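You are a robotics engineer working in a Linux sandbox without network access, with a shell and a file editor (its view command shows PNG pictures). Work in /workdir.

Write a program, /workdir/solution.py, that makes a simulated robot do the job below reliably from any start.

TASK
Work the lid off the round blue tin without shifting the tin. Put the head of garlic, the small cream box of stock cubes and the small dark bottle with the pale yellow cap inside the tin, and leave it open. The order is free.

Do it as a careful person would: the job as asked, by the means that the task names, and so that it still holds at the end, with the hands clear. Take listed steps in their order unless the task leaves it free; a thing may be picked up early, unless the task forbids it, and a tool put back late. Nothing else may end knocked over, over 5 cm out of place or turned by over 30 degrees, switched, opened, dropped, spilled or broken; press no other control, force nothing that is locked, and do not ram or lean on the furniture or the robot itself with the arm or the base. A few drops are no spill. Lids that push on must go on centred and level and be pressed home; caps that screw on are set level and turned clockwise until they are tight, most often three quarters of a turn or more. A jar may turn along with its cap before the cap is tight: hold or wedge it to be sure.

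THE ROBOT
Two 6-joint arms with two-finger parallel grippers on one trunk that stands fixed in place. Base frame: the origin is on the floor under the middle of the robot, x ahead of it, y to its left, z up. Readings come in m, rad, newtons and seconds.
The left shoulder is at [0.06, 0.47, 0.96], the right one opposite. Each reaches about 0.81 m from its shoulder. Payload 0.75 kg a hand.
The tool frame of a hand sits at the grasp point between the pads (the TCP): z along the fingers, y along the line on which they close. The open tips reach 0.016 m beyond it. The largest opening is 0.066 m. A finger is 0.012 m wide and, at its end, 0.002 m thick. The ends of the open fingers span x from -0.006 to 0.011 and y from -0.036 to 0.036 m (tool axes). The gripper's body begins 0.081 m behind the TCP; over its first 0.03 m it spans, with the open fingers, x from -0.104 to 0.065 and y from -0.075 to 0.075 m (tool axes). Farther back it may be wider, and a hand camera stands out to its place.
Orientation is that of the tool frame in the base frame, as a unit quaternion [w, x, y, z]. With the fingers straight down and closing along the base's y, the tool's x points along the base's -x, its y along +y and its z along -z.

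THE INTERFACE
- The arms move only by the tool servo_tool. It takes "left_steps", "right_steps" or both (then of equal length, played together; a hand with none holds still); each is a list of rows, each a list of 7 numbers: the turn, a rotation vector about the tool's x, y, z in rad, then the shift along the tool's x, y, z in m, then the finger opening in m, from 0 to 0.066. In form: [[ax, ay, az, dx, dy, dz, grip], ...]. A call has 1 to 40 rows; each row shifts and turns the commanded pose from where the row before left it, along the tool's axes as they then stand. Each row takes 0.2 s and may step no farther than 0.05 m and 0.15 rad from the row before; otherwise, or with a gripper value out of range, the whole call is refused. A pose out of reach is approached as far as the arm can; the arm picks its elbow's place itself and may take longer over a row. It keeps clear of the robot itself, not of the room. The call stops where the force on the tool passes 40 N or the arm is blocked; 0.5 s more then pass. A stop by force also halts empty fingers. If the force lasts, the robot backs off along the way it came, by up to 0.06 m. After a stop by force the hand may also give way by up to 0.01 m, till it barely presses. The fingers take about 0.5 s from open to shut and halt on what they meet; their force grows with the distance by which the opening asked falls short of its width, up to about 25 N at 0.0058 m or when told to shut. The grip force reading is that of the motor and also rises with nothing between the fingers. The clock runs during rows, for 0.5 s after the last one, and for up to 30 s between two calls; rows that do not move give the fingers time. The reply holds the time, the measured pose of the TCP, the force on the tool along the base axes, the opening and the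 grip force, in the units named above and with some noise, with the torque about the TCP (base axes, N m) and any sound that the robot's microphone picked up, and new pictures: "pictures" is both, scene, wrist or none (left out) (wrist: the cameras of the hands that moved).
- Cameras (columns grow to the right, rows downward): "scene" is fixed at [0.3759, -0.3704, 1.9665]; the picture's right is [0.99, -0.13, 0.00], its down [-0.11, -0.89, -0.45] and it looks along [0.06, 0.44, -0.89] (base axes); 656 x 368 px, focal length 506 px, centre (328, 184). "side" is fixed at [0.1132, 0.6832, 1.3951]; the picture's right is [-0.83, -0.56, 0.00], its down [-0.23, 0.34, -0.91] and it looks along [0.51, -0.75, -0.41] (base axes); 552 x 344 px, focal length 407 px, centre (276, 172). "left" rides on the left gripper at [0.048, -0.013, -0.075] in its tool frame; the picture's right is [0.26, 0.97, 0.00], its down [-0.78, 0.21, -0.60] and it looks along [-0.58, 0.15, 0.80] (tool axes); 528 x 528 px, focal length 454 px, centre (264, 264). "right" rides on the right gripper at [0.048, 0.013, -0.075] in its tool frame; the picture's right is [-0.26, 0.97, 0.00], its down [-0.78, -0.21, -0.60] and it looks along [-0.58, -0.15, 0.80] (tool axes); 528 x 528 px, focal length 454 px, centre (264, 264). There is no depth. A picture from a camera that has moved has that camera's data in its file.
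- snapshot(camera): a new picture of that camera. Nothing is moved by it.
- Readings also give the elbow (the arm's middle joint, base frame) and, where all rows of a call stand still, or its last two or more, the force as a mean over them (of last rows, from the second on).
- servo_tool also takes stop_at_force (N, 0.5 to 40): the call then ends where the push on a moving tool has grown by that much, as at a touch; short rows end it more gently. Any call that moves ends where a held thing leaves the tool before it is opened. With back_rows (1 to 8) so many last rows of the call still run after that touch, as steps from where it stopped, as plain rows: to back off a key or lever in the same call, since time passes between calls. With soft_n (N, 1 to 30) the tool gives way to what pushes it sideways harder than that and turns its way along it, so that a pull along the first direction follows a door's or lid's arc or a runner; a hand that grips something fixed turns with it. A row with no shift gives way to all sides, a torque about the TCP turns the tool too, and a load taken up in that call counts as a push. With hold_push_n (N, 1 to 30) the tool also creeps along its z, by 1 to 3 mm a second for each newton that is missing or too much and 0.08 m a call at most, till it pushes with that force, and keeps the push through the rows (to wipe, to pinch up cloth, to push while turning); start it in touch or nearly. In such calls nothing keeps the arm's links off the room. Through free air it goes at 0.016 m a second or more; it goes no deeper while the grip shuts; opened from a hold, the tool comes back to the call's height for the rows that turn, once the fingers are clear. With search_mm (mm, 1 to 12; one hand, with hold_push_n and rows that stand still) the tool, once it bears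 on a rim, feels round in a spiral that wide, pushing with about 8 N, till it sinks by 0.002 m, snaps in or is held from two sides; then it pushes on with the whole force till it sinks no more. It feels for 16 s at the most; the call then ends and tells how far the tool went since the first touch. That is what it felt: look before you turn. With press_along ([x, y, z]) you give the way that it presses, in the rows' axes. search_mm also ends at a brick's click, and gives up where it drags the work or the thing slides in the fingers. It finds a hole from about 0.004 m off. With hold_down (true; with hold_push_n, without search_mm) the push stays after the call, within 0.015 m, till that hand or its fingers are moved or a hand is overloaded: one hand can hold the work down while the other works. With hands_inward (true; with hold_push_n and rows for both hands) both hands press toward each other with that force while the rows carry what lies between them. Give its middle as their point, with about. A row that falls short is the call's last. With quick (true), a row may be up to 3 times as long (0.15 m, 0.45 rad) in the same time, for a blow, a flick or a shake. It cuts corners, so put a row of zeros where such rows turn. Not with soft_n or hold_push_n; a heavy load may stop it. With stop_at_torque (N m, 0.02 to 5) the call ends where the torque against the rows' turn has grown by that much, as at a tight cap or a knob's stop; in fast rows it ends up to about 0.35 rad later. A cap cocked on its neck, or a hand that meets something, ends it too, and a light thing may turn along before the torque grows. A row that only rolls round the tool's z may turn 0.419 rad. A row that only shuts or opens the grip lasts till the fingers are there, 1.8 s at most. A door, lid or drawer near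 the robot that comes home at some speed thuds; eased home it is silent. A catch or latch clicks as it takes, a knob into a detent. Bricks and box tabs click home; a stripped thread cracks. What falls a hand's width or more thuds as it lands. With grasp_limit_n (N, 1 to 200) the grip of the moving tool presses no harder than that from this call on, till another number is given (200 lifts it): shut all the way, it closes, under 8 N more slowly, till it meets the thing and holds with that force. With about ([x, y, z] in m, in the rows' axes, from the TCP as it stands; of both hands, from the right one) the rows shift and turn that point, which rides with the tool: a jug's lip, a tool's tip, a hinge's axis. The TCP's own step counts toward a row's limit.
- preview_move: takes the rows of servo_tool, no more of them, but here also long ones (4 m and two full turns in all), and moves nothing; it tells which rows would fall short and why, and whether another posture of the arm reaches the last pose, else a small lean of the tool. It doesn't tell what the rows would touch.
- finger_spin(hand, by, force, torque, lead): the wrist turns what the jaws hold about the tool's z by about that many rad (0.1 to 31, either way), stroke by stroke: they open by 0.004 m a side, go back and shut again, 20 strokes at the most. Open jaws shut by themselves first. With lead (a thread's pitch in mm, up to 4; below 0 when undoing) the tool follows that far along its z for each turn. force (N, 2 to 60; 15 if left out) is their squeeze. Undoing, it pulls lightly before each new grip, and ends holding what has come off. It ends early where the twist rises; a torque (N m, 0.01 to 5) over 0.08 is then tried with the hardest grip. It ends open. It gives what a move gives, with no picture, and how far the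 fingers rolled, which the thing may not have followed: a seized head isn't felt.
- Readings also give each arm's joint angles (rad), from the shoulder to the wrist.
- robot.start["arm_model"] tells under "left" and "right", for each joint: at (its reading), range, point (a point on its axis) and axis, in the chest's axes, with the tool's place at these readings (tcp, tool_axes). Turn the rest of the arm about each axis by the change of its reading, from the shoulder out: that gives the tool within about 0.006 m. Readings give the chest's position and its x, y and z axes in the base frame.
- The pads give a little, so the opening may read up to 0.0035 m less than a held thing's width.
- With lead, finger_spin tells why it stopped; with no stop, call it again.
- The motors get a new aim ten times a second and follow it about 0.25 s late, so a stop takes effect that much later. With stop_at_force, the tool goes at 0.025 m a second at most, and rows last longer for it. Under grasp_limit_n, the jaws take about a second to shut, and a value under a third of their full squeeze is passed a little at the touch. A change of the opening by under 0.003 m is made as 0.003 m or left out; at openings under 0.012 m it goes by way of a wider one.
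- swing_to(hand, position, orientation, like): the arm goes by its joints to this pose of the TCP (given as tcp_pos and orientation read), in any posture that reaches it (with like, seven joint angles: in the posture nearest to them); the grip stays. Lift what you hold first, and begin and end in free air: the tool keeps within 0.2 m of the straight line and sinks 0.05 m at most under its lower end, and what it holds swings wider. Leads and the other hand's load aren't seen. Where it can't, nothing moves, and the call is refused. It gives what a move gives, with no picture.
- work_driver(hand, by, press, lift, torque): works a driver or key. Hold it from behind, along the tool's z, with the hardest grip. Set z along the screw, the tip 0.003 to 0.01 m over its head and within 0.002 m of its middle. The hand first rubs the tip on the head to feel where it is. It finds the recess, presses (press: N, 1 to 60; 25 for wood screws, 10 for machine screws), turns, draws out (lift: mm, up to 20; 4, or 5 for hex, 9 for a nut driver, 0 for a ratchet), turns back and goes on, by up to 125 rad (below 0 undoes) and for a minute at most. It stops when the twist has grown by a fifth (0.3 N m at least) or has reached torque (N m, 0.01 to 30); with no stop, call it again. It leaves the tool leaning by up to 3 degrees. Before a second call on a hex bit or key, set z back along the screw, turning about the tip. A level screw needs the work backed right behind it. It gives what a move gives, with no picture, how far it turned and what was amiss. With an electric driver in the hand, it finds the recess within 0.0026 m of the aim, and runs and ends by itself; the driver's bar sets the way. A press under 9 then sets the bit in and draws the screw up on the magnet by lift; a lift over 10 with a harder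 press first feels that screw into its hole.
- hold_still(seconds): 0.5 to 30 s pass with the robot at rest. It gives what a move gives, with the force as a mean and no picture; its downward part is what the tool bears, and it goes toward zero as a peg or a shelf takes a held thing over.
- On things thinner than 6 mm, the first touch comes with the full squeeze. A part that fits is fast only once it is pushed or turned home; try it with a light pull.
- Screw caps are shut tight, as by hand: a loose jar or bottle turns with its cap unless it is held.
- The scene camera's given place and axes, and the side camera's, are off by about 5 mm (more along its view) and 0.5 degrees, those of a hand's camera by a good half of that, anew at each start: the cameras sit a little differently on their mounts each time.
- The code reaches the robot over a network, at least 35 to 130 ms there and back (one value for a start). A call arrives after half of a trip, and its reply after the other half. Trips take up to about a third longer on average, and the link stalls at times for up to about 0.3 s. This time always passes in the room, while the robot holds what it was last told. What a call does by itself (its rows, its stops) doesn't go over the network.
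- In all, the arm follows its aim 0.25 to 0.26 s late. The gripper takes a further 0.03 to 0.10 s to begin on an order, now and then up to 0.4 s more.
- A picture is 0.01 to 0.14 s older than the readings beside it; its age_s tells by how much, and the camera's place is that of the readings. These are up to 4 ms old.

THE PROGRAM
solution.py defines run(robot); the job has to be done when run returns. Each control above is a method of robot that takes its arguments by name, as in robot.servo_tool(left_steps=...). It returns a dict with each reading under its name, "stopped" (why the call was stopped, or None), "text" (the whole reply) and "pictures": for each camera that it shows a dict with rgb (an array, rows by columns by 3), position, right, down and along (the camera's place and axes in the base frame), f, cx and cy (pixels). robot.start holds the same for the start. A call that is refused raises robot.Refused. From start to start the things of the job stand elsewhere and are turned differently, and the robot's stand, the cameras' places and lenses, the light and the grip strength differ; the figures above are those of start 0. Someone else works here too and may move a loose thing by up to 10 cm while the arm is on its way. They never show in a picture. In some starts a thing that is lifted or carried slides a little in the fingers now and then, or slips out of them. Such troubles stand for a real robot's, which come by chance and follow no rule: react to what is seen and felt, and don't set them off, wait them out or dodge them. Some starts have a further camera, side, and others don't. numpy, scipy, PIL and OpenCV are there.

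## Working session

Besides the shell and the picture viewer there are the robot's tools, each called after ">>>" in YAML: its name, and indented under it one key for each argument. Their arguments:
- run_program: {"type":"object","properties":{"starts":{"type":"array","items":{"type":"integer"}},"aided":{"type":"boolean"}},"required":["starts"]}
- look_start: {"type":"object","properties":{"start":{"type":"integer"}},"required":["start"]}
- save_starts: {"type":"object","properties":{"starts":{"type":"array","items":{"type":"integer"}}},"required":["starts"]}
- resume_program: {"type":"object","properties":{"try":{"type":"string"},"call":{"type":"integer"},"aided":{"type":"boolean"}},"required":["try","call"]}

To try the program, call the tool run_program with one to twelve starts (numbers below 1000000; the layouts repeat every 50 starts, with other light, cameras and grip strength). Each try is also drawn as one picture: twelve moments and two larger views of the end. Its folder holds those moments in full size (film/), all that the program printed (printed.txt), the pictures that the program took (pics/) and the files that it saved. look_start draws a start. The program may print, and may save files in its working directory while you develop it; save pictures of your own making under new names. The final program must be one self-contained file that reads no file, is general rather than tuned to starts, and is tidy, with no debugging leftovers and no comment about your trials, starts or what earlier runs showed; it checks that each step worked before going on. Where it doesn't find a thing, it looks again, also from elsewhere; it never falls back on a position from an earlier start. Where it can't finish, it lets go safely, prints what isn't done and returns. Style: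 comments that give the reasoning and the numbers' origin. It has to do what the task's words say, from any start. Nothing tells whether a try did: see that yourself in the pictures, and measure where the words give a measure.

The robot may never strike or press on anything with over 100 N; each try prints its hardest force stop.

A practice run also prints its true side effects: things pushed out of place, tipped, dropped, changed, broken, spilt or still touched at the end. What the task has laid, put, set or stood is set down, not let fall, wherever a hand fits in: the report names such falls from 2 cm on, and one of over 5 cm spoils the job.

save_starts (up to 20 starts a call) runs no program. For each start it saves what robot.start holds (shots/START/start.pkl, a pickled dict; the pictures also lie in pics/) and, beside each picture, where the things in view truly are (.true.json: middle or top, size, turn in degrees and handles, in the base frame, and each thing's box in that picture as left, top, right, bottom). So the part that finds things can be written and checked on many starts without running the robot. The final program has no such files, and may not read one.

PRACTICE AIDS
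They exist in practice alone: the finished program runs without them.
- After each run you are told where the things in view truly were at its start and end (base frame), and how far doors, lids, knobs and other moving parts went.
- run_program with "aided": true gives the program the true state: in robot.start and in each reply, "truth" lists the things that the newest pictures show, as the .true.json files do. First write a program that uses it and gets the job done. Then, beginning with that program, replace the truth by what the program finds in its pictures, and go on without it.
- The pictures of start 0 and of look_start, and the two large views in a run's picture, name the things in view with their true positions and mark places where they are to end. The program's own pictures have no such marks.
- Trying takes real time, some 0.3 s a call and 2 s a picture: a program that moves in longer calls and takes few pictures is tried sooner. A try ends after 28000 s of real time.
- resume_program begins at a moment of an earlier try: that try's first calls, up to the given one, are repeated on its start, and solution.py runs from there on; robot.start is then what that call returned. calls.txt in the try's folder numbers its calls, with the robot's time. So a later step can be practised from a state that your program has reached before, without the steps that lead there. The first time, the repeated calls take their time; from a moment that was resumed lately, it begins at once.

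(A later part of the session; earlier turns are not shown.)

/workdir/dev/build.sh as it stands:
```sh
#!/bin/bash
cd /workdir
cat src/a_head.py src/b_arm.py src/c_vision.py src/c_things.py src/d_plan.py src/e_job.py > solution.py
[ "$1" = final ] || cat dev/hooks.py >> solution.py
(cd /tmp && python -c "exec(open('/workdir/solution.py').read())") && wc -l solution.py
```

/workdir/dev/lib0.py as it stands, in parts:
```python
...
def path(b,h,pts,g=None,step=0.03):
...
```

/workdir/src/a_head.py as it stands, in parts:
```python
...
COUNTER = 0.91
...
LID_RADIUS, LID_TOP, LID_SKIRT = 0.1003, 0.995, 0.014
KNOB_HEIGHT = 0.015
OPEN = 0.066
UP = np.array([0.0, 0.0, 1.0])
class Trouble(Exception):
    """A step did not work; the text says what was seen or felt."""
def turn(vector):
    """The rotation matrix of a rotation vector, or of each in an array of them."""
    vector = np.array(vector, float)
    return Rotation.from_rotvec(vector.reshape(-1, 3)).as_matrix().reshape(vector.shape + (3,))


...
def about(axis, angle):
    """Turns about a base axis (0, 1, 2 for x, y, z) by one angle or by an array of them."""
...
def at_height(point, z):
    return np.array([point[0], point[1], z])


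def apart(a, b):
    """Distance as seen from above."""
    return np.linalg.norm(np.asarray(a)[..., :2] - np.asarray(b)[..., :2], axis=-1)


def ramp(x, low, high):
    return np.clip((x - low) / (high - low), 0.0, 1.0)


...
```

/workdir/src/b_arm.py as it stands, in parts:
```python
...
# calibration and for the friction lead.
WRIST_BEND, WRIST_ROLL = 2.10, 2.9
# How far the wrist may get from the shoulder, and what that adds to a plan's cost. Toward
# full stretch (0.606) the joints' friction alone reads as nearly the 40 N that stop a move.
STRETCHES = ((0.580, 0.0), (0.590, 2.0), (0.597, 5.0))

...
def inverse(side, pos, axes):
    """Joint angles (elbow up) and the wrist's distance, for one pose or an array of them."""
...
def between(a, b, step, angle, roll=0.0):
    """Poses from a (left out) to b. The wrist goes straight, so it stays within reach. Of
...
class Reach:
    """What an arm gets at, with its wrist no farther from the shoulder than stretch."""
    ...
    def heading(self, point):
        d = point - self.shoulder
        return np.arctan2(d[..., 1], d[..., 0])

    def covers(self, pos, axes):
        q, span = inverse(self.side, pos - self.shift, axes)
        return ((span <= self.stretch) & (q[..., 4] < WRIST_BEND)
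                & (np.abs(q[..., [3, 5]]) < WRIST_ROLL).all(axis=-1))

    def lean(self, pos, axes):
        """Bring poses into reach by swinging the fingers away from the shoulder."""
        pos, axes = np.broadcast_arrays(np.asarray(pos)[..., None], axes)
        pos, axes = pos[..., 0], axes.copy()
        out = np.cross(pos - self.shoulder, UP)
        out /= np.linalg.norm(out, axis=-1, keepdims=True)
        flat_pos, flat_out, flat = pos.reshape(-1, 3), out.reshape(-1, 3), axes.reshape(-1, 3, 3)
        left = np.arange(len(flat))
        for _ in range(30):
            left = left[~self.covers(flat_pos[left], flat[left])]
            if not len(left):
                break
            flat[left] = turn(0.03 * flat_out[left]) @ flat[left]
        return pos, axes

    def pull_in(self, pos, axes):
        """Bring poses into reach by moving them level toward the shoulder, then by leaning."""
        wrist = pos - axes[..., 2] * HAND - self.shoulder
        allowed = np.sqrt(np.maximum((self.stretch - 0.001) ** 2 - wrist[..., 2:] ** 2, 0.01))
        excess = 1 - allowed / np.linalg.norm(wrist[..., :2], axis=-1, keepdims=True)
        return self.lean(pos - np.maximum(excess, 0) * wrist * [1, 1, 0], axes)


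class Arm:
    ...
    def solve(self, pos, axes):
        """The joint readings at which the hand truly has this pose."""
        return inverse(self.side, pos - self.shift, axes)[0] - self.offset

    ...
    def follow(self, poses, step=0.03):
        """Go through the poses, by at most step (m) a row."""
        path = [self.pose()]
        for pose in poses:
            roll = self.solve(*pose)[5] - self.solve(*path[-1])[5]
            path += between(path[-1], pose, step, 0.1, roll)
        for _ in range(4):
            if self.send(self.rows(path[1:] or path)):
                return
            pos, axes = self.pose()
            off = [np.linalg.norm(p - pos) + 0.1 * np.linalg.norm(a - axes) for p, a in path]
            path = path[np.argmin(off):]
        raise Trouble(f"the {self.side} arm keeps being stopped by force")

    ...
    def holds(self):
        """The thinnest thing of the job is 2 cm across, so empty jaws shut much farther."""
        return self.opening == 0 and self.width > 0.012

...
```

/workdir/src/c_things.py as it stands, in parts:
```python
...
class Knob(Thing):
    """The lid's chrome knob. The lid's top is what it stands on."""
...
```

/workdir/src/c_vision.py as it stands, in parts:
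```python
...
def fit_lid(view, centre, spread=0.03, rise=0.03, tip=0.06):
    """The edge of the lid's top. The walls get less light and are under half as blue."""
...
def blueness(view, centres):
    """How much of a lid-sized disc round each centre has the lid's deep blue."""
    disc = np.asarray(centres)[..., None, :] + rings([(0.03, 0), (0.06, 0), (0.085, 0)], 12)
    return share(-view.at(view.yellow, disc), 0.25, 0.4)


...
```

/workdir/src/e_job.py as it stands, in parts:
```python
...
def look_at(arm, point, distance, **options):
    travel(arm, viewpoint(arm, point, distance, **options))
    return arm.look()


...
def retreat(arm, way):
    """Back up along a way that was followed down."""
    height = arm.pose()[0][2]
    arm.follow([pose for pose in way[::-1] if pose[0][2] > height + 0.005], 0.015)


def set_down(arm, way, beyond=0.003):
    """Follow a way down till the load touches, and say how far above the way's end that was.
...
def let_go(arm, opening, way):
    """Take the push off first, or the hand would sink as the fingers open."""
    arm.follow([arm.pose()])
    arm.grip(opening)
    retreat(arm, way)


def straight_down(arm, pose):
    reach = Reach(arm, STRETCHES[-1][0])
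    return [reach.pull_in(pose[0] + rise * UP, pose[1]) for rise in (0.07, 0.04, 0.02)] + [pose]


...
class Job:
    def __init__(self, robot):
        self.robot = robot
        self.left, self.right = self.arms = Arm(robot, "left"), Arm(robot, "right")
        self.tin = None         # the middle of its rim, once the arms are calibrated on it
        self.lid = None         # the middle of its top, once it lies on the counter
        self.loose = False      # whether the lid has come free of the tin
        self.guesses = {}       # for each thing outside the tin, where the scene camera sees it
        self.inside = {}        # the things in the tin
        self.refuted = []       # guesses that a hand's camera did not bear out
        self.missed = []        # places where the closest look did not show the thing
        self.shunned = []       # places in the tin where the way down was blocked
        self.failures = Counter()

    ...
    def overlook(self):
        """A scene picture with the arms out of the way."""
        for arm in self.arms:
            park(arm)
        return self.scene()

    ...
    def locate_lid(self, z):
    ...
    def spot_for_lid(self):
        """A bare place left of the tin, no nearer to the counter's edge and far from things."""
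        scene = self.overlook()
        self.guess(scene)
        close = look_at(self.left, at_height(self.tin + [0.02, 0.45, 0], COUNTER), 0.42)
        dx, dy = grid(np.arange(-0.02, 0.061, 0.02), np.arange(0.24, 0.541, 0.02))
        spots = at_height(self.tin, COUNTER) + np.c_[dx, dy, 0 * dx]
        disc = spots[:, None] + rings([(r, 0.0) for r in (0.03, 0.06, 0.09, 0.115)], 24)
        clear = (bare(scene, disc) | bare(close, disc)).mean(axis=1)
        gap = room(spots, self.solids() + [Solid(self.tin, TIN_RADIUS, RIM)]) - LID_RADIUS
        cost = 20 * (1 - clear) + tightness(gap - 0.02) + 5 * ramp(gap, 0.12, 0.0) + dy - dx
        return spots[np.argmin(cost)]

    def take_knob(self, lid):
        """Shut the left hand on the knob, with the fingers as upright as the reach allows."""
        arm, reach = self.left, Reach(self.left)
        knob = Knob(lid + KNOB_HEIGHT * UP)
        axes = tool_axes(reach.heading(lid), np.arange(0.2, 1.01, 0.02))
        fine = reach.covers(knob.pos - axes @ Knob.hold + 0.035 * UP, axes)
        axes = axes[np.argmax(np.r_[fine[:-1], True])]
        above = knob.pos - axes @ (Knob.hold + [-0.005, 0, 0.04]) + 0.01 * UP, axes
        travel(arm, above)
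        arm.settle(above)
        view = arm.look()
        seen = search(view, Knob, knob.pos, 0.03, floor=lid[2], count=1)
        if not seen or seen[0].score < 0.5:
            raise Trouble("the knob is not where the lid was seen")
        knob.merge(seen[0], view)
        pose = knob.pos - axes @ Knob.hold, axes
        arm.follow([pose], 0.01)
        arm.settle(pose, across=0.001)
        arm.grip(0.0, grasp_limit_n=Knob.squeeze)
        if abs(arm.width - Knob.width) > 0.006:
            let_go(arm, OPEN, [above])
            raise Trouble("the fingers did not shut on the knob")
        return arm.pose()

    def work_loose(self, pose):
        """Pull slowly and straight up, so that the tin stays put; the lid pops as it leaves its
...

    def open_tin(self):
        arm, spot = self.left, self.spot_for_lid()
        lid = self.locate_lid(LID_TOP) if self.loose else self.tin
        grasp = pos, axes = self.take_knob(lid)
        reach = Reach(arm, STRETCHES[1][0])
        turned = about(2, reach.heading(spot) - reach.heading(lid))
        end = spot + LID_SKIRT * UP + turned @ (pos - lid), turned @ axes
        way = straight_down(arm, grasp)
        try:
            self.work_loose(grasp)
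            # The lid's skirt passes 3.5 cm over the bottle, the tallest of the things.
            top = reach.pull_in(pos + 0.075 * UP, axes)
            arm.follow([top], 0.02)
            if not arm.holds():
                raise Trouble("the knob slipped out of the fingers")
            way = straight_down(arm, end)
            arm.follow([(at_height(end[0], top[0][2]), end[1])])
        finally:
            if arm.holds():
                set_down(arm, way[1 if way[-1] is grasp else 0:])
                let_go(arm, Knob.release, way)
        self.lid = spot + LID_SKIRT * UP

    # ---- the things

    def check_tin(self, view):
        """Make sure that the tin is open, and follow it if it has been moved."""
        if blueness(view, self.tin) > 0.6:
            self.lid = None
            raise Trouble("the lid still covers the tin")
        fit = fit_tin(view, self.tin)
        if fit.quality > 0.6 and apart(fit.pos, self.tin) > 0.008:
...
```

View /workdir/runs/016_start2/film.png

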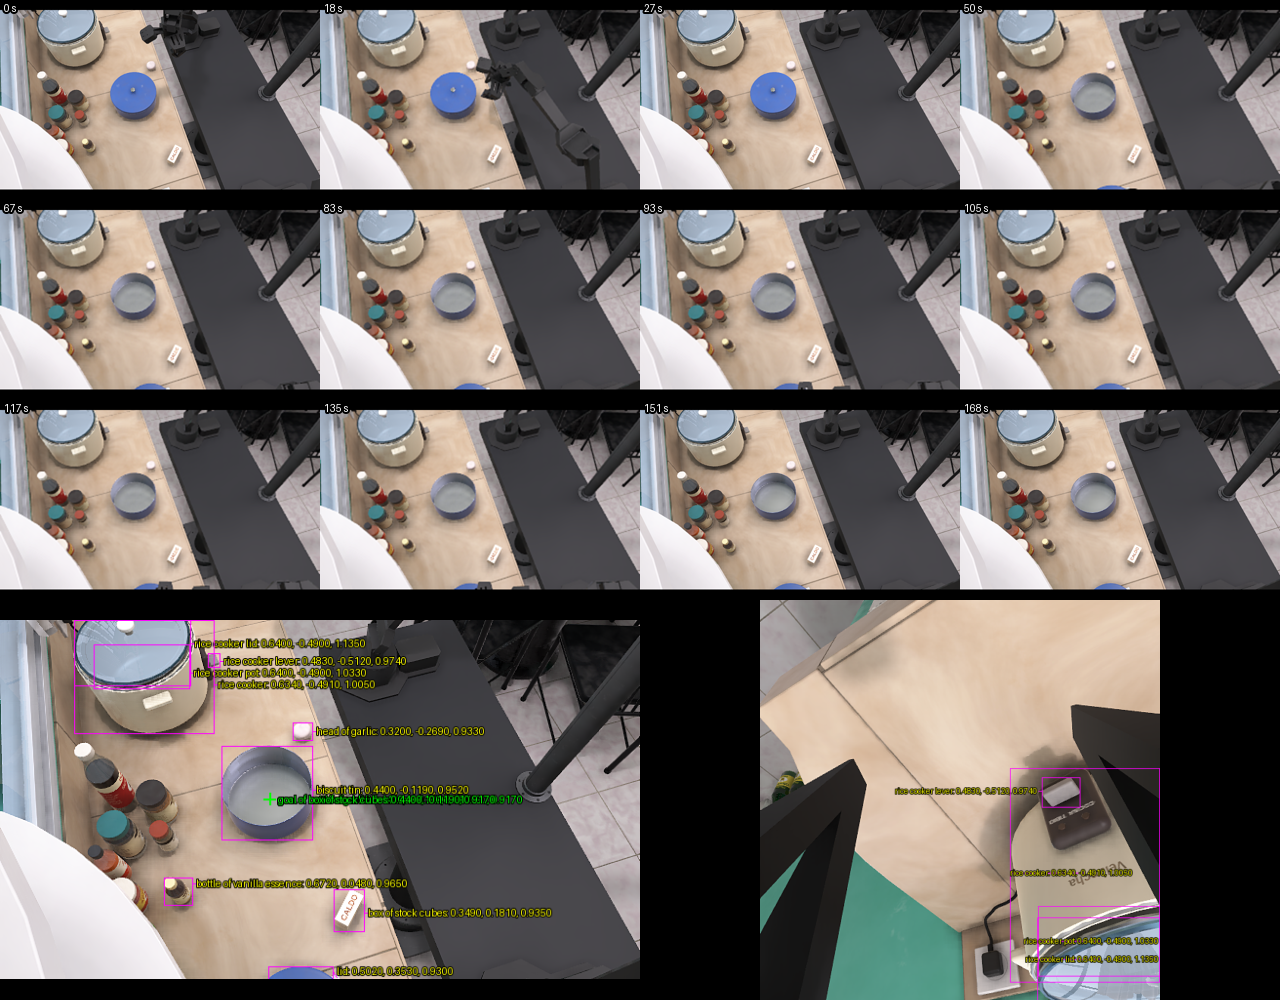

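```bash
cd /workdir; python - <<'EOF'
p='/workdir/src/b_arm.py'; s=open(p).read()
s=s.replace('''WRIST_BEND, WRIST_ROLL = 2.10, 2.9
''','''WRIST_BEND, WRIST_ROLL = 2.10, 2.9
# A nearly straight wrist has to spin its two roll joints to make the smallest turn.
WRIST_STRAIGHT = 0.35
''')
s=s.replace('''    def covers(self, pos, axes):
        q, span = inverse(self.side, pos - self.shift, axes)
        return ((span <= self.stretch) & (q[..., 4] < WRIST_BEND)
                & (np.abs(q[..., [3, 5]]) < WRIST_ROLL).all(axis=-1))
''','''    def judge(self, pos, axes):
        """Whether the poses are near enough, and whether they suit the wrist."""
        q, span = inverse(self.side, pos - self.shift, axes)
        return ((span <= self.stretch) & (q[..., 4] < WRIST_BEND),
                (q[..., 4] > WRIST_STRAIGHT) & (np.abs(q[..., [3, 5]]) < WRIST_ROLL).all(axis=-1))

    def covers(self, pos, axes):
        return np.logical_and(*self.judge(pos, axes))
''')
s=s.replace("left = left[~self.covers(flat_pos[left], flat[left])]","left = left[~self.judge(flat_pos[left], flat[left])[0]]")
s=s.replace('''            roll = self.solve(*pose)[5] - self.solve(*path[-1])[5]
            path += between(path[-1], pose, step, 0.1, roll)
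''','''            part = between(path[-1], pose, step, 0.1)
            roll = np.array([self.solve(*each)[5] for each in path[-1:] + part])
            # A jump of a whole turn means that the short way crosses the end of the roll's range.
            if np.abs(np.diff(roll)).max() > 4.5:
                part = between(path[-1], pose, step, 0.1, roll[-1] - roll[0])
            path += part
''')
open(p,'w').write(s)

p='/workdir/src/e_job.py'; s=open(p).read()
s=s.replace('''        knob = Knob(lid + KNOB_HEIGHT * UP)
''','''        knob = Knob(lid + KNOB_HEIGHT * UP)
        # The lid's outline gives the place to 3 mm, which beats a flat view along its line.
        knob.weight = np.eye(2) / 0.003 ** 2
''')
s=s.replace('''        if not seen or seen[0].score < 0.5:
            raise Trouble("the knob is not where the lid was seen")
''','''        if not seen or seen[0].score < 0.35 or apart(seen[0].pos, knob.pos) > 0.02:
            raise Trouble("the knob is not where the lid was seen")
''')
a=s.index("    def open_tin(self):"); b=s.index("    # ---- the things")
s=s[:a]+'''    def carry_lid(self, lid, grasp, spot):
        """The way from over the tin down to the spot. The lid has to stay level, so the hand
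        keeps its tilt; it turns along with the arm only as far as its wrist stays bent."""
        reach = Reach(self.left, STRETCHES[1][0])
        # The lid's skirt passes 3.5 cm over the bottle, the tallest of the things.
        top = reach.pull_in(grasp[0] + 0.075 * UP, grasp[1])
        for part in np.linspace(1, 0, 6):
            turned = about(2, part * (reach.heading(spot) - reach.heading(lid)))
            pos, axes = spot + LID_SKIRT * UP + turned @ (grasp[0] - lid), turned @ grasp[1]
            way = [top, (at_height(pos, top[0][2]), axes)] + straight_down(self.left, (pos, axes))
            if all(reach.covers(*pose) for pose in way):
                break
        return way

    def open_tin(self):
        arm, lid = self.left, self.tin
        if self.failures["lid"]:
            # The lid may have come down anywhere, and the tin may have been moved.
            if self.loose and blueness(self.overlook(), self.tin) < 0.1:
                self.lid = self.locate_lid(COUNTER + LID_SKIRT)
                return
            lid = self.locate_lid(LID_TOP)
            fit = fit_lid(look_at(arm, lid, 0.3), lid, rise=0.03 * self.loose, tip=0.3 * self.loose)
            lid = fit.pos if fit.quality > 0.4 else lid
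            self.tin = self.tin if self.loose else lid
        spot = self.spot_for_lid()
        grasp = self.take_knob(lid)
        way = self.carry_lid(lid, grasp, spot)
        try:
            self.work_loose(grasp)
            arm.follow(way[:1], 0.02)
            if not arm.holds():
                raise Trouble("the knob slipped out of the fingers")
        except Trouble:
            if arm.holds():
                arm.follow([grasp], 0.005)
            let_go(arm, OPEN, way[:1])
            raise
        arm.follow(way[1:2])
        # The draining board's rim and a slide in the fingers make it touch up to 2.5 cm early.
        early = set_down(arm, way[2:])
        if early > 0.025:
            retreat(arm, way[1:])
            arm.follow(way[:1])
            way = straight_down(arm, grasp)
            set_down(arm, way)
            self.shunned.append(spot)
        let_go(arm, Knob.release, way[-4:])
        if early > 0.025:
            raise Trouble("something lies where it was to be laid")
        self.lid = spot + LID_SKIRT * UP

'''+s[b:]
s=s.replace('''+ 5 * ramp(gap, 0.12, 0.0) + dy - dx
''','''+ 5 * ramp(gap, 0.12, 0.0) + dy - dx
        cost += sum(10 * ramp(apart(spots, place), 0.1, 0.0) for place in self.shunned)
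''')
s=s.replace("# places in the tin where the way down was blocked","# places where the way down with a load was blocked")
open(p,'w').write(s)
EOF
dev/build.sh; python dev/t14.py 0 2 7 15; grep -v '  go ' runs/016_start1/dbg.txt | cut -c1-200
```

```text
1601 solution.py
 0 | l  1.7+ 1.5 o58 t17>25>17 g 27, 12 h 0 r33@ 115 579 | l  0.7+ 2.0 o66 t52>42>32 g 13, 11 h 0 r44@ -60 580 | l  2.1+ 3.9 o48 t72>69>69 g 70,  5 h 0 r55@  15 589 3.9s
 2 | r  1.7+ 2.9 o58 t46>39>39 g 22, 11 h 0 r44@  85 579 | r  1.1+ 0.7 o66 t11> 6>11 g 13, 18 h 0 r44@-120 579 | l  0.1+ 3.8 o48 t72>83>69 g 63,  5 h 0 r44@   0 580 2.9s
 7 | l  1.7+ 1.1 o58 t 6> 6> 6 g 19, 22 h 0 r33@ 115 580 | l  6.6+ 1.4 o66 t52>26>23 g 15, 19 h 0 r55@ -75 596 | l  0.0+ 0.5 o48 t49>49>49 g 80, 20 h 0 r55@   0 542 4.0s
15 | l  1.2+ 0.9 o58 t 0> 3> 0 g 29, 15 h 0 r44@ 115 578 | l  0.6+ 1.3 o66 t52>25>23 g 13, 17 h 0 r44@ -75 579 | l  0.0+ 0.6 o48 t43>43>43 g 63, 18 h 0 r55@   0 549 2.7s
[27] READY [440.3  87.9 995. ] scene err [ 0.3  7.9 -0. ] [(np.float64(0.67), array([-0. ,  1.1, -0.4,  2.8,  2.2, -0.3]), array([-2.4,  1.9,  3.6])), (np.float64(0.51), array([ 0.2,  0.3, -0. ,  1.2,
[27]   see 8 Box 0.5 [(1.0, [-1.6, 0.3]), (0.68, [333.7, -11.4]), (0.63, [364.4, -9.7])]
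[27]   see 8 Garlic 0.5 [(1.0, [2.6, 1.7]), (0.58, [448.8, 346.0]), (0.52, [63.9, 609.8])]
[27]   see 8 Bottle 0.5 [(1.0, [-1.1, 2.2]), (0.22, [96.0, 37.5]), (0.17, [-221.2, -136.6])]
[30] SPOT [ 60. 480. -85.]
[35]   see 10 Knob 0.03 [(1.0, [-1.3, 0.4])]
[41]   grip l 0.0 0.0202
[44] HEARD ['heard: pop']
[64] DOWN 0.2 ()  w 0.0202
[66]   grip l 0.05 0.0501
[72]   grip l 0.066 0.0659
[72]   tin 11 0.95 [-0.2  2.8  0. ] blue 0.0
[72]   see 11 Box 0.5 [(1.0, [-1.5, 0.3]), (0.69, [333.6, -11.5]), (0.64, [364.2, -9.9])]
[72]   see 11 Garlic 0.5 [(1.0, [2.7, 1.8]), (0.58, [448.8, 346.0]), (0.51, [-113.3, 573.3])]
[72]   see 11 Bottle 0.5 [(1.0, [-1.0, 2.2]), (0.23, [96.0, 37.5])]
[80]   see 12 Box 0.12 [(1.0, [-3.1, 2.0]), (0.57, [-29.7, -6.4]), (0.52, [13.6, 26.5])]
[82]   see 13 Box 0.12 [(1.0, [-3.8, 1.6]), (0.62, [-32.4, -3.7]), (0.5, [23.9, 9.5])]
[82] PICK box of stock cubes left cost 1.2 gap 29.0 open 58.0 err [-3.4  1.7  0. ]
[88]   see 14 Box 0.02 [(1.0, [-5.6, 1.9])]
[89]   grip l 0.057999999999999996 0.058
[96]   grip l 0.0 0.0291
[96] GOT box of stock cubes err [-4.8  2.2  0. ] w 0.0291
[104]   tin 16 0.7 [-0.5  3.6  0. ] blue 0.0
[120] DOWN -0.4 (0.003,) ('foot', np.float64(0.0), 'tilt', 1) w 0.0293
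[122]   grip l 0.041999999999999996 0.0421
[124] PUT box of stock cubes [-18.6  39.9 -56. ]
[126]   grip l 0.066 0.0659
[128]   see 18 Box 0.03 [(1.0, [-0.9, -0.1]), (0.59, [9.2, -24.0]), (0.37, [-16.1, -27.3])]
[128] INSIDE box of stock cubes True true-planned [ 3.6  3.1 -0. ] tilt 0
[131]   tin 19 0.91 [-0.2  2.8  0. ] blue 0.0
[131]   see 19 Garlic 0.5 [(1.0, [2.6, 1.8]), (0.58, [448.7, 346.0]), (0.51, [-113.3, 573.1])]
[131]   see 19 Bottle 0.5 [(1.0, [-1.0, 2.2]), (0.22, [96.0, 37.5])]
[136]   see 20 Garlic 0.12 [(0.62, [4.9, -4.6]), (0.44, [-67.3, 20.8]), (0.36, [-61.0, -12.2])]
[138]   see 21 Garlic 0.12 [(0.78, [2.3, -5.6]), (0.39, [-110.1, -25.8]), (0.29, [-56.0, 12.3])]
[138] PICK head of garlic left cost 0.7 gap 12.1 open 66.0 err [ 2.4 -4.9  0. ]
[142]   see 22 Garlic 0.02 [(0.66, [1.7, -6.6])]
[144]   grip l 0.066 0.0659
[150]   grip l 0.0 0.0435
[150] GOT head of garlic err [ 2.  -5.1  0. ] w 0.0435
[155]   tin 24 0.68 [ 1.5 -0.6  0. ] blue 0.0
[168] DOWN -3.6 (0.003,) ('foot', np.float64(-8.0), 'tilt', 26) w 0.0435
[171]   grip l 0.057 0.0566
[173] PUT head of garlic [ 11.4 -42.5 -58. ]
[174]   grip l 0.066 0.0657
[177]   see 26 Garlic 0.03 [(0.88, [-1.3, -0.6]), (0.32, [-28.5, -4.8])]
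[177] INSIDE head of garlic True true-planned [2.6 5.5 0. ] tilt 26
[180]   tin 27 0.93 [-0.2  2.8  0. ] blue 0.0
[180]   see 27 Bottle 0.5 [(1.0, [-1.0, 2.2]), (0.22, [96.0, 37.5])]
[183]   see 28 Bottle 0.12 [(1.0, [-5.2, 9.0]), (0.33, [54.2, -3.2]), (0.27, [85.5, 53.8])]
[185]   see 29 Bottle 0.12 [(1.0, [-7.2, 6.4]), (0.26, [33.3, 69.8]), (0.23, [23.5, -59.1])]
[185] PICK small bottle left cost 0.0 gap 77.0 open 48.0 err [-5.4  6.8  0. ]
[188]   see 30 Bottle 0.02 [(0.6, [-11.5, 7.2])]
[189]   grip l 0.048 0.0496
[193]   grip l 0.0 0.0223
[193] GOT small bottle err [-7.1  4.3  0. ] w 0.0223
[200]   tin 32 0.68 [0.5 4.  0. ] blue 0.0
[216] DOWN 2.8 (0.003,) ('foot', np.float64(0.0), 'tilt', 1) w 0.0217
[218]   grip l 0.042 0.0417
[221] PUT small bottle [ 53.1  14.2 -26. ]
[222]   grip l 0.066 0.0657
[225]   see 34 Bottle 0.03 [(0.75, [-3.3, 0.7])]
[225] INSIDE small bottle True true-planned [ 7.9 -1.2 -0. ] tilt 0
[228] PRINT Done.
```

```bash
cd /workdir; sed -i 's/^WRIST_STRAIGHT = 0.35/WRIST_STRAIGHT = 0.2/' src/b_arm.py; python dev/t14.py 0 2 10; dev/build.sh
```

```text
 0 | l  1.7+ 1.5 o58 t17>25>17 g 27, 12 h 0 r33@ 115 579 | l  0.7+ 2.0 o66 t52>42>32 g 13, 11 h 0 r44@ -60 580 | l  2.0+ 1.3 o48 t66>66>66 g 80, 11 h 0 r55@  15 589 3.5s
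 2 | r  1.7+ 2.9 o58 t46>39>39 g 22, 11 h 0 r44@  85 579 | r  1.1+ 0.7 o66 t11> 6>11 g 13, 18 h 0 r44@-120 579 | l  0.0+ 2.1 o48 t69>81>66 g 75, 12 h 0 r44@ -15 580 2.7s
10 | l  2.4+ 4.1 o58 t34>46>34 g 35, 10 h15 r33@ 130 579 | r  0.9+ 2.6 o66 t29>12> 0 g 12,  7 h 0 r44@-135 579 | l  0.1+ 1.2 o48 t66>76>66 g 47, 11 h 0 r44@ -15 580 2.9s
1601 solution.py
```

>>> run_program:
  starts: [0,2,3,7,8,11,12,14]
  aided: true

```text
start 0: the program ran to its end; ended at 290 s after 207 calls; force stops 0; side effects: none; picture: runs/017_start0/film.png
truly, at the start (base frame, m): biscuit tin middle [0.49, 0.03, 0.952], turned -90.0 degrees; bottle of vanilla essence middle [0.748, 0.17, 0.965], turned 18.0 degrees; head of garlic middle [0.371, -0.126, 0.933], turned 113.0 degrees; box of stock cubes middle [0.407, 0.257, 0.935], turned -114.0 degrees; lid middle [0.49, 0.03, 0.998], turned -90.0 degrees; rice cooker lever middle [0.533, -0.362, 0.974], slid to -0.0 (shut 0.0, open 0.016); rice cooker lid middle [0.69, -0.34, 1.135], turned -90.0 degrees; rice cooker pot middle [0.69, -0.34, 1.033], turned -90.0 degrees; rice cooker middle [0.684, -0.341, 1.005], turned -82.0 degrees
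truly, at the end (base frame, m): biscuit tin middle [0.489, 0.029, 0.952], turned -90.0 degrees; bottle of vanilla essence middle [0.503, 0.081, 0.969], turned -10.0 degrees; head of garlic middle [0.525, -0.004, 0.937], turned 109.0 degrees; box of stock cubes middle [0.48, 0.049, 0.939], turned 135.0 degrees; rice cooker lever middle [0.533, -0.362, 0.974], slid to -0.0 (shut 0.0, open 0.016); lid middle [0.546, 0.492, 0.93], turned -45.0 degrees
truly, parts that move: rice cooker lever slides from 0 (shut) to 16 (open) mm: -0 at the start, -0 to -0 on the way, -0 at the end; third counter drawer slides from 0 (shut) to 370 (open) mm: 0 at the start, 0 to 0 on the way, 0 at the end; second counter drawer slides from 0 (shut) to 370 (open) mm: 0 at the start, 0 to 0 on the way, 0 at the end; fourth counter drawer slides from 0 (shut) to 370 (open) mm: 0 at the start, 0 to 0 on the way, 0 at the end
Trouble with the lid: the lid does not come off.
Done.

start 2: the program ran to its end; ended at 265 s after 194 calls; force stops 3, the hardest at 40 N; side effects: none; picture: runs/017_start2/film.png
truly, at the start (base frame, m): biscuit tin middle [0.44, -0.12, 0.952], turned -90.0 degrees; bottle of vanilla essence middle [0.672, 0.048, 0.965], turned -104.0 degrees; head of garlic middle [0.32, -0.269, 0.933], turned 56.0 degrees; box of stock cubes middle [0.349, 0.181, 0.935], turned -135.0 degrees; lid middle [0.44, -0.12, 0.998], turned -90.0 degrees
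truly, at the end (base frame, m): biscuit tin middle [0.439, -0.119, 0.952], turned -92.0 degrees; bottle of vanilla essence middle [0.48, -0.15, 0.969], turned -133.0 degrees; head of garlic middle [0.414, -0.156, 0.937], turned 50.0 degrees; box of stock cubes middle [0.443, -0.066, 0.939], turned -114.0 degrees; rice cooker lever middle [0.483, -0.512, 0.974], slid to -0.0 (shut 0.0, open 0.016); lid middle [0.488, 0.398, 0.93], turned -51.0 degrees; rice cooker lid middle [0.64, -0.49, 1.135], turned -90.0 degrees; rice cooker pot middle [0.64, -0.49, 1.033], turned -90.0 degrees; rice cooker middle [0.634, -0.491, 1.005], turned -82.0 degrees
truly, parts that move: rice cooker lever slides from 0 (shut) to 16 (open) mm: -0 at the start, -0 to -0 on the way, -0 at the end; third counter drawer slides from 0 (shut) to 370 (open) mm: 0 at the start, 0 to 0 on the way, 0 at the end; second counter drawer slides from 0 (shut) to 370 (open) mm: 0 at the start, 0 to 0 on the way, 0 at the end; first counter drawer slides from 0 (shut) to 370 (open) mm: 0 at the start, 0 to 0 on the way, 0 at the end
Trouble with the small bottle: the small bottle is no longer where it was seen.
Done.

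start 3: the program ran to its end; ended at 280 s after 198 calls; force stops 0; side effects: none; picture: runs/017_start3/film.png
truly, at the start (base frame, m): biscuit tin middle [0.49, -0.07, 0.952], turned -90.0 degrees; bottle of vanilla essence middle [0.659, 0.102, 0.965], turned 124.0 degrees; head of garlic middle [0.371, -0.268, 0.933], turned -132.0 degrees; box of stock cubes middle [0.587, 0.183, 0.935], turned 137.0 degrees; lid middle [0.49, -0.07, 0.998], turned -90.0 degrees
truly, at the end (base frame, m): biscuit tin middle [0.487, -0.07, 0.952], turned -90.0 degrees; bottle of vanilla essence middle [0.532, -0.086, 0.969], turned 123.0 degrees; head of garlic middle [0.467, -0.102, 0.937], turned -129.0 degrees; box of stock cubes middle [0.468, -0.045, 0.939], turned 130.0 degrees; rice cooker lever middle [0.533, -0.462, 0.974], slid to -0.0 (shut 0.0, open 0.016); lid middle [0.49, 0.428, 0.93], turned -63.0 degrees; rice cooker lid middle [0.69, -0.44, 1.135], turned -90.0 degrees
truly, parts that move: rice cooker lever slides from 0 (shut) to 16 (open) mm: -0 at the start, -0 to -0 on the way, -0 at the end; third counter drawer slides from 0 (shut) to 370 (open) mm: 0 at the start, 0 to 0 on the way, 0 at the end
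Trouble with the lid: the lid does not come off.
Done.

start 7: the program crashed; ended at 191 s after 125 calls; force stops 5, the hardest at 40 N; side effects: garlic was dropped, not set down; head of garlic was let fall 9 cm into its place; picture: runs/017_start7/film.png
truly, at the start (base frame, m): biscuit tin middle [0.44, 0.08, 0.952], turned -90.0 degrees; bottle of vanilla essence middle [0.626, 0.262, 0.965], turned -84.0 degrees; head of garlic middle [0.356, -0.215, 0.933], turned 6.0 degrees; box of stock cubes middle [0.405, 0.231, 0.935], turned 71.0 degrees; lid middle [0.44, 0.08, 0.998], turned -90.0 degrees; rice cooker lever middle [0.483, -0.312, 0.974], slid to -0.0 (shut 0.0, open 0.016); rice cooker lid middle [0.64, -0.29, 1.135], turned -90.0 degrees; rice cooker pot middle [0.64, -0.29, 1.033], turned -90.0 degrees; rice cooker middle [0.634, -0.291, 1.005], turned -82.0 degrees
truly, at the end (base frame, m): biscuit tin middle [0.44, 0.08, 0.952], turned -90.0 degrees; bottle of vanilla essence middle [0.626, 0.262, 0.965], turned -84.0 degrees; head of garlic middle [0.338, -0.187, 0.933], turned 16.0 degrees; box of stock cubes middle [0.427, 0.109, 0.939], turned 125.0 degrees; rice cooker lever middle [0.483, -0.312, 0.974], slid to -0.0 (shut 0.0, open 0.016); rice cooker pot middle [0.64, -0.29, 1.033], turned -90.0 degrees; rice cooker middle [0.634, -0.291, 1.005], turned -82.0 degrees; rice cooker lid middle [0.64, -0.29, 1.135], turned -90.0 degrees; fourth counter drawer middle [0.471, -0.317, 0.731], slid to 0.0 (shut 0.0, open 0.37); third counter drawer middle [0.471, -0.003, 0.731], slid to 0.0 (shut 0.0, open 0.37); jar of honey middle [0.68, 0.04, 0.962], turned -75.0 degrees
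truly, parts that move: rice cooker lever slides from 0 (shut) to 16 (open) mm: -0 at the start, -0 to -0 on the way, -0 at the end; third counter drawer slides from 0 (shut) to 370 (open) mm: 0 at the start, 0 to 0 on the way, 0 at the end; fourth counter drawer slides from 0 (shut) to 370 (open) mm: 0 at the start, 0 to 0 on the way, 0 at the end
Trouble with the head of garlic: the fingers do not get down to the head of garlic.
Traceback (most recent call last):
  File "solution.py", line 1429, in put_in
    arm.follow(pick.lift, 0.02)
    ~~~~~~~~~~^^^^^^^^^^^^^^^^^
  File "solution.py", line 1542, in follow
    ok = _follow(self, poses, *a, **k); p, R = self.pose()
  File "solution.py", line 257, in follow
    if self.send(self.rows(path[1:] or path)):
       ~~~~~~~~~^^^^^^^^^^^^^^^^^^^^^^^^^^^^^
  File "solution.py", line 243, in send
    raise Trouble(f"the {self.side} arm stopped: {stop.split(';')[0]}")
<run_path>.Trouble: the left arm stopped: stopped in row 9 (left hand): the held thing left the tool

During handling of the above exception, another exception occurred:

Traceback (most recent call last):
  File "solution.py", line 1600, in run
    try: _run(Spy(robot))
         ~~~~^^^^^^^^^^^^
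  File "solution.py", line 1506, in run
    Job(robot).do()
    ~~~~~~~~~~~~~^^
  File "solution.py", line 1495, in do
    step()
    ~~~~^^
  File "solution.py", line 1482, in <lambda>
    return name, lambda: self.bring(name)
                         ~~~~~~~~~~^^^^^^
  File "solution.py", line 1466, in bring
    end = self.put_in(name, thing, pick, self.pick_up(name, thing, pick))
  File "solution.py", line 1553, in _g
    def _g(*a, **k): return w(f, *a, **k)
                            ~^^^^^^^^^^^^
  File "solution.py", line 1579, in _w
    r = f(s, name, thing, pick, grasp); dbg('PUT', name, mm(r.pos - s.tin)); return r
  File "solution.py", line 1442, in put_in
    retreat(arm, way)
    ~~~~~~~^^^^^^^^^^
  File "solution.py", line 1088, in retreat
    arm.follow([pose for pose in way[::-1] if pose[0][2] > height + 0.005], 0.015)
    ~~~~~~~~~~^^^^^^^^^^^^^^^^^^^^^^^^^^^^^^^^^^^^^^^^^^^^^^^^^^^^^^^^^^^^^^^^^^^^
  File "solution.py", line 1543, in follow
    dbg('  go', self.side[0], mm(poses[-1][0]), 'tilt', round(float(np.degrees(np.arccos(-R[2, 2])))), 'err', mm(p - poses[-1][0]), np.round(np.degrees(turn_between(poses[-1][1], R)), 1), 'trim', mm(self.trim[:3]), 'w', self.width)
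                                 ~~~~~^^^^
IndexError: list index out of range

start 8: the program ran to its end; ended at 206 s after 151 calls; force stops 0; side effects: none; picture: runs/017_start8/film.png
truly, at the start (base frame, m): biscuit tin middle [0.54, -0.02, 0.952], turned -90.0 degrees; bottle of vanilla essence middle [0.724, 0.185, 0.965], turned -46.0 degrees; head of garlic middle [0.517, -0.21, 0.933], turned -176.0 degrees; box of stock cubes middle [0.583, 0.179, 0.935], turned 124.0 degrees; lid middle [0.54, -0.02, 0.998], turned -90.0 degrees
truly, at the end (base frame, m): biscuit tin middle [0.538, -0.022, 0.952], turned -90.0 degrees; bottle of vanilla essence middle [0.724, 0.185, 0.965], turned -46.0 degrees; head of garlic middle [0.488, -0.064, 0.936], turned -114.0 degrees; box of stock cubes middle [0.515, 0.007, 0.939], turned 133.0 degrees; rice cooker lever middle [0.583, -0.412, 0.974], slid to -0.0 (shut 0.0, open 0.016); lid middle [0.606, 0.435, 0.93], turned -48.0 degrees
truly, parts that move: rice cooker lever slides from 0 (shut) to 16 (open) mm: -0 at the start, -0 to -0 on the way, -0 at the end; third counter drawer slides from 0 (shut) to 370 (open) mm: 0 at the start, 0 to 0 on the way, 0 at the end; second counter drawer slides from 0 (shut) to 370 (open) mm: 0 at the start, 0 to 0 on the way, 0 at the end; fourth counter drawer slides from 0 (shut) to 370 (open) mm: 0 at the start, 0 to 0 on the way, 0 at the end
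The head of garlic was set down in the tin, but the picture does not show it clearly.
Trouble with the small bottle: the small bottle is no longer where it was seen.
Done.

start 11: the program ran to its end; ended at 258 s after 186 calls; force stops 0; side effects: none; picture: runs/017_start11/film.png
truly, at the start (base frame, m): biscuit tin middle [0.44, -0.02, 0.952], turned -90.0 degrees; bottle of vanilla essence middle [0.58, 0.045, 0.965], turned 30.0 degrees; head of garlic middle [0.317, -0.218, 0.933], turned -178.0 degrees; box of stock cubes middle [0.434, 0.112, 0.935], turned 179.0 degrees; lid middle [0.44, -0.02, 0.998], turned -90.0 degrees; rice cooker lever middle [0.483, -0.412, 0.974], slid to -0.0 (shut 0.0, open 0.016); rice cooker lid middle [0.64, -0.39, 1.135], turned -90.0 degrees; rice cooker pot middle [0.64, -0.39, 1.033], turned -90.0 degrees; rice cooker middle [0.634, -0.391, 1.005], turned -82.0 degrees; jar of honey middle [0.68, -0.06, 0.962], turned -75.0 degrees
truly, at the end (base frame, m): biscuit tin middle [0.44, -0.02, 0.952], turned -90.0 degrees; bottle of vanilla essence middle [0.472, 0.024, 0.969], turned 16.0 degrees; head of garlic middle [0.487, -0.028, 0.936], turned 52.0 degrees; box of stock cubes middle [0.411, -0.001, 0.939], turned 108.0 degrees; rice cooker lever middle [0.483, -0.412, 0.974], slid to -0.0 (shut 0.0, open 0.016); lid middle [0.506, 0.358, 0.929], turned -53.0 degrees; rice cooker lid middle [0.64, -0.39, 1.135], turned -90.0 degrees; rice cooker pot middle [0.64, -0.39, 1.033], turned -90.0 degrees; rice cooker middle [0.634, -0.391, 1.005], turned -82.0 degrees
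truly, parts that move: rice cooker lever slides from 0 (shut) to 16 (open) mm: -0 at the start, -0 to -0 on the way, -0 at the end; third counter drawer slides from 0 (shut) to 370 (open) mm: 0 at the start, 0 to 0 on the way, 0 at the end; second counter drawer slides from 0 (shut) to 370 (open) mm: 0 at the start, 0 to 0 on the way, 0 at the end; first counter drawer slides from 0 (shut) to 370 (open) mm: 0 at the start, 0 to 0 on the way, 0 at the end
Trouble with the head of garlic: the head of garlic is no longer where it was seen.
Done.

start 12: the program ran to its end; ended at 247 s after 176 calls; force stops 0; side effects: none; picture: runs/017_start12/film.png
truly, at the start (base frame, m): biscuit tin middle [0.49, -0.02, 0.952], turned -90.0 degrees; bottle of vanilla essence middle [0.635, 0.167, 0.965], turned -96.0 degrees; head of garlic middle [0.407, -0.273, 0.933], turned 102.0 degrees; box of stock cubes middle [0.512, 0.271, 0.935], turned -152.0 degrees; rice cooker lever middle [0.533, -0.412, 0.974], slid to -0.0 (shut 0.0, open 0.016); lid middle [0.49, -0.02, 0.998], turned -90.0 degrees; rice cooker lid middle [0.69, -0.39, 1.135], turned -90.0 degrees; rice cooker pot middle [0.69, -0.39, 1.033], turned -90.0 degrees; rice cooker middle [0.684, -0.391, 1.005], turned -82.0 degrees
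truly, at the end (base frame, m): biscuit tin middle [0.491, -0.02, 0.952], turned -90.0 degrees; bottle of vanilla essence middle [0.544, -0.021, 0.969], turned -100.0 degrees; head of garlic middle [0.464, -0.057, 0.937], turned 125.0 degrees; box of stock cubes middle [0.469, 0.005, 0.939], turned 131.0 degrees; lid middle [0.488, 0.518, 0.93], turned -37.0 degrees; rice cooker lever middle [0.533, -0.412, 0.974], slid to -0.0 (shut 0.0, open 0.016)
truly, parts that move: rice cooker lever slides from 0 (shut) to 16 (open) mm: -0 at the start, -0 to -0 on the way, -0 at the end; second counter drawer slides from 0 (shut) to 370 (open) mm: 0 at the start, 0 to 0 on the way, 0 at the end; third counter drawer slides from 0 (shut) to 370 (open) mm: 0 at the start, 0 to 0 on the way, 0 at the end
Trouble with the box of stock cubes: the box of stock cubes is no longer where it was seen.
Done.

start 14: the program crashed; ended at 98 s after 63 calls; force stops 0; side effects: box of stock cubes was let fall 3 cm into its place; picture: runs/017_start14/film.png
truly, at the start (base frame, m): biscuit tin middle [0.44, -0.02, 0.952], turned -90.0 degrees; bottle of vanilla essence middle [0.667, 0.101, 0.965], turned -84.0 degrees; head of garlic middle [0.382, -0.221, 0.933], turned -27.0 degrees; box of stock cubes middle [0.498, 0.196, 0.935], turned 147.0 degrees; rice cooker lever middle [0.483, -0.412, 0.974], slid to -0.0 (shut 0.0, open 0.016); rice cooker lid middle [0.64, -0.39, 1.135], turned -90.0 degrees; rice cooker pot middle [0.64, -0.39, 1.033], turned -90.0 degrees; rice cooker middle [0.634, -0.391, 1.005], turned -82.0 degrees
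truly, at the end (base frame, m): biscuit tin middle [0.435, -0.021, 0.952], turned -90.0 degrees; bottle of vanilla essence middle [0.667, 0.101, 0.965], turned -84.0 degrees; head of garlic middle [0.382, -0.221, 0.933], turned -27.0 degrees; box of stock cubes middle [0.496, 0.193, 0.935], turned 151.0 degrees; cumin jar middle [0.68, 0.02, 0.955], turned -75.0 degrees; lid middle [0.511, 0.444, 0.93], turned -37.0 degrees; tin of peas middle [0.77, 0.205, 0.952], turned -75.0 degrees; jug of lemonade middle [0.743, 0.34, 0.995], turned 110.0 degrees; jar of annatto paste middle [0.775, 0.13, 0.952], turned -75.0 degrees; second counter drawer middle [0.471, 0.212, 0.731], slid to 0.0 (shut 0.0, open 0.37); jar of honey middle [0.68, -0.06, 0.962], turned -75.0 degrees; rice cooker lever middle [0.483, -0.412, 0.974], slid to -0.0 (shut 0.0, open 0.016); bottle of chilli sauce middle [0.79, 0.06, 0.985], turned -75.0 degrees; jar of instant coffee middle [0.76, 0.0, 0.972], turned -75.0 degrees; bottle of soy sauce middle [0.76, -0.11, 1.027], turned -75.0 degrees; rice cooker lid middle [0.64, -0.39, 1.135], turned -90.0 degrees
truly, parts that move: rice cooker lever slides from 0 (shut) to 16 (open) mm: -0 at the start, -0 to -0 on the way, -0 at the end; third counter drawer slides from 0 (shut) to 370 (open) mm: 0 at the start, 0 to 0 on the way, 0 at the end; second counter drawer slides from 0 (shut) to 370 (open) mm: 0 at the start, 0 to 0 on the way, 0 at the end; first counter drawer slides from 0 (shut) to 370 (open) mm: 0 at the start, 0 to 0 on the way, 0 at the end
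Traceback (most recent call last):
  File "solution.py", line 1429, in put_in
    arm.follow(pick.lift, 0.02)
    ~~~~~~~~~~^^^^^^^^^^^^^^^^^
  File "solution.py", line 1542, in follow
    ok = _follow(self, poses, *a, **k); p, R = self.pose()
  File "solution.py", line 257, in follow
    if self.send(self.rows(path[1:] or path)):
       ~~~~~~~~~^^^^^^^^^^^^^^^^^^^^^^^^^^^^^
  File "solution.py", line 243, in send
    raise Trouble(f"the {self.side} arm stopped: {stop.split(';')[0]}")
<run_path>.Trouble: the left arm stopped: stopped in row 6 (left hand): the held thing left the tool

During handling of the above exception, another exception occurred:

Traceback (most recent call last):
  File "solution.py", line 1600, in run
    try: _run(Spy(robot))
         ~~~~^^^^^^^^^^^^
  File "solution.py", line 1506, in run
    Job(robot).do()
    ~~~~~~~~~~~~~^^
  File "solution.py", line 1495, in do
    step()
    ~~~~^^
  File "solution.py", line 1482, in <lambda>
    return name, lambda: self.bring(name)
                         ~~~~~~~~~~^^^^^^
  File "solution.py", line 1466, in bring
    end = self.put_in(name, thing, pick, self.pick_up(name, thing, pick))
  File "solution.py", line 1553, in _g
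    def _g(*a, **k): return w(f, *a, **k)
                            ~^^^^^^^^^^^^
  File "solution.py", line 1579, in _w
    r = f(s, name, thing, pick, grasp); dbg('PUT', name, mm(r.pos - s.tin)); return r
  File "solution.py", line 1442, in put_in
    retreat(arm, way)
    ~~~~~~~^^^^^^^^^^
  File "solution.py", line 1088, in retreat
    arm.follow([pose for pose in way[::-1] if pose[0][2] > height + 0.005], 0.015)
    ~~~~~~~~~~^^^^^^^^^^^^^^^^^^^^^^^^^^^^^^^^^^^^^^^^^^^^^^^^^^^^^^^^^^^^^^^^^^^^
  File "solution.py", line 1543, in follow
    dbg('  go', self.side[0], mm(poses[-1][0]), 'tilt', round(float(np.degrees(np.arccos(-R[2, 2])))), 'err', mm(p - poses[-1][0]), np.round(np.degrees(turn_between(poses[-1][1], R)), 1), 'trim', mm(self.trim[:3]), 'w', self.width)
                                 ~~~~~^^^^
IndexError: list index out of range
```

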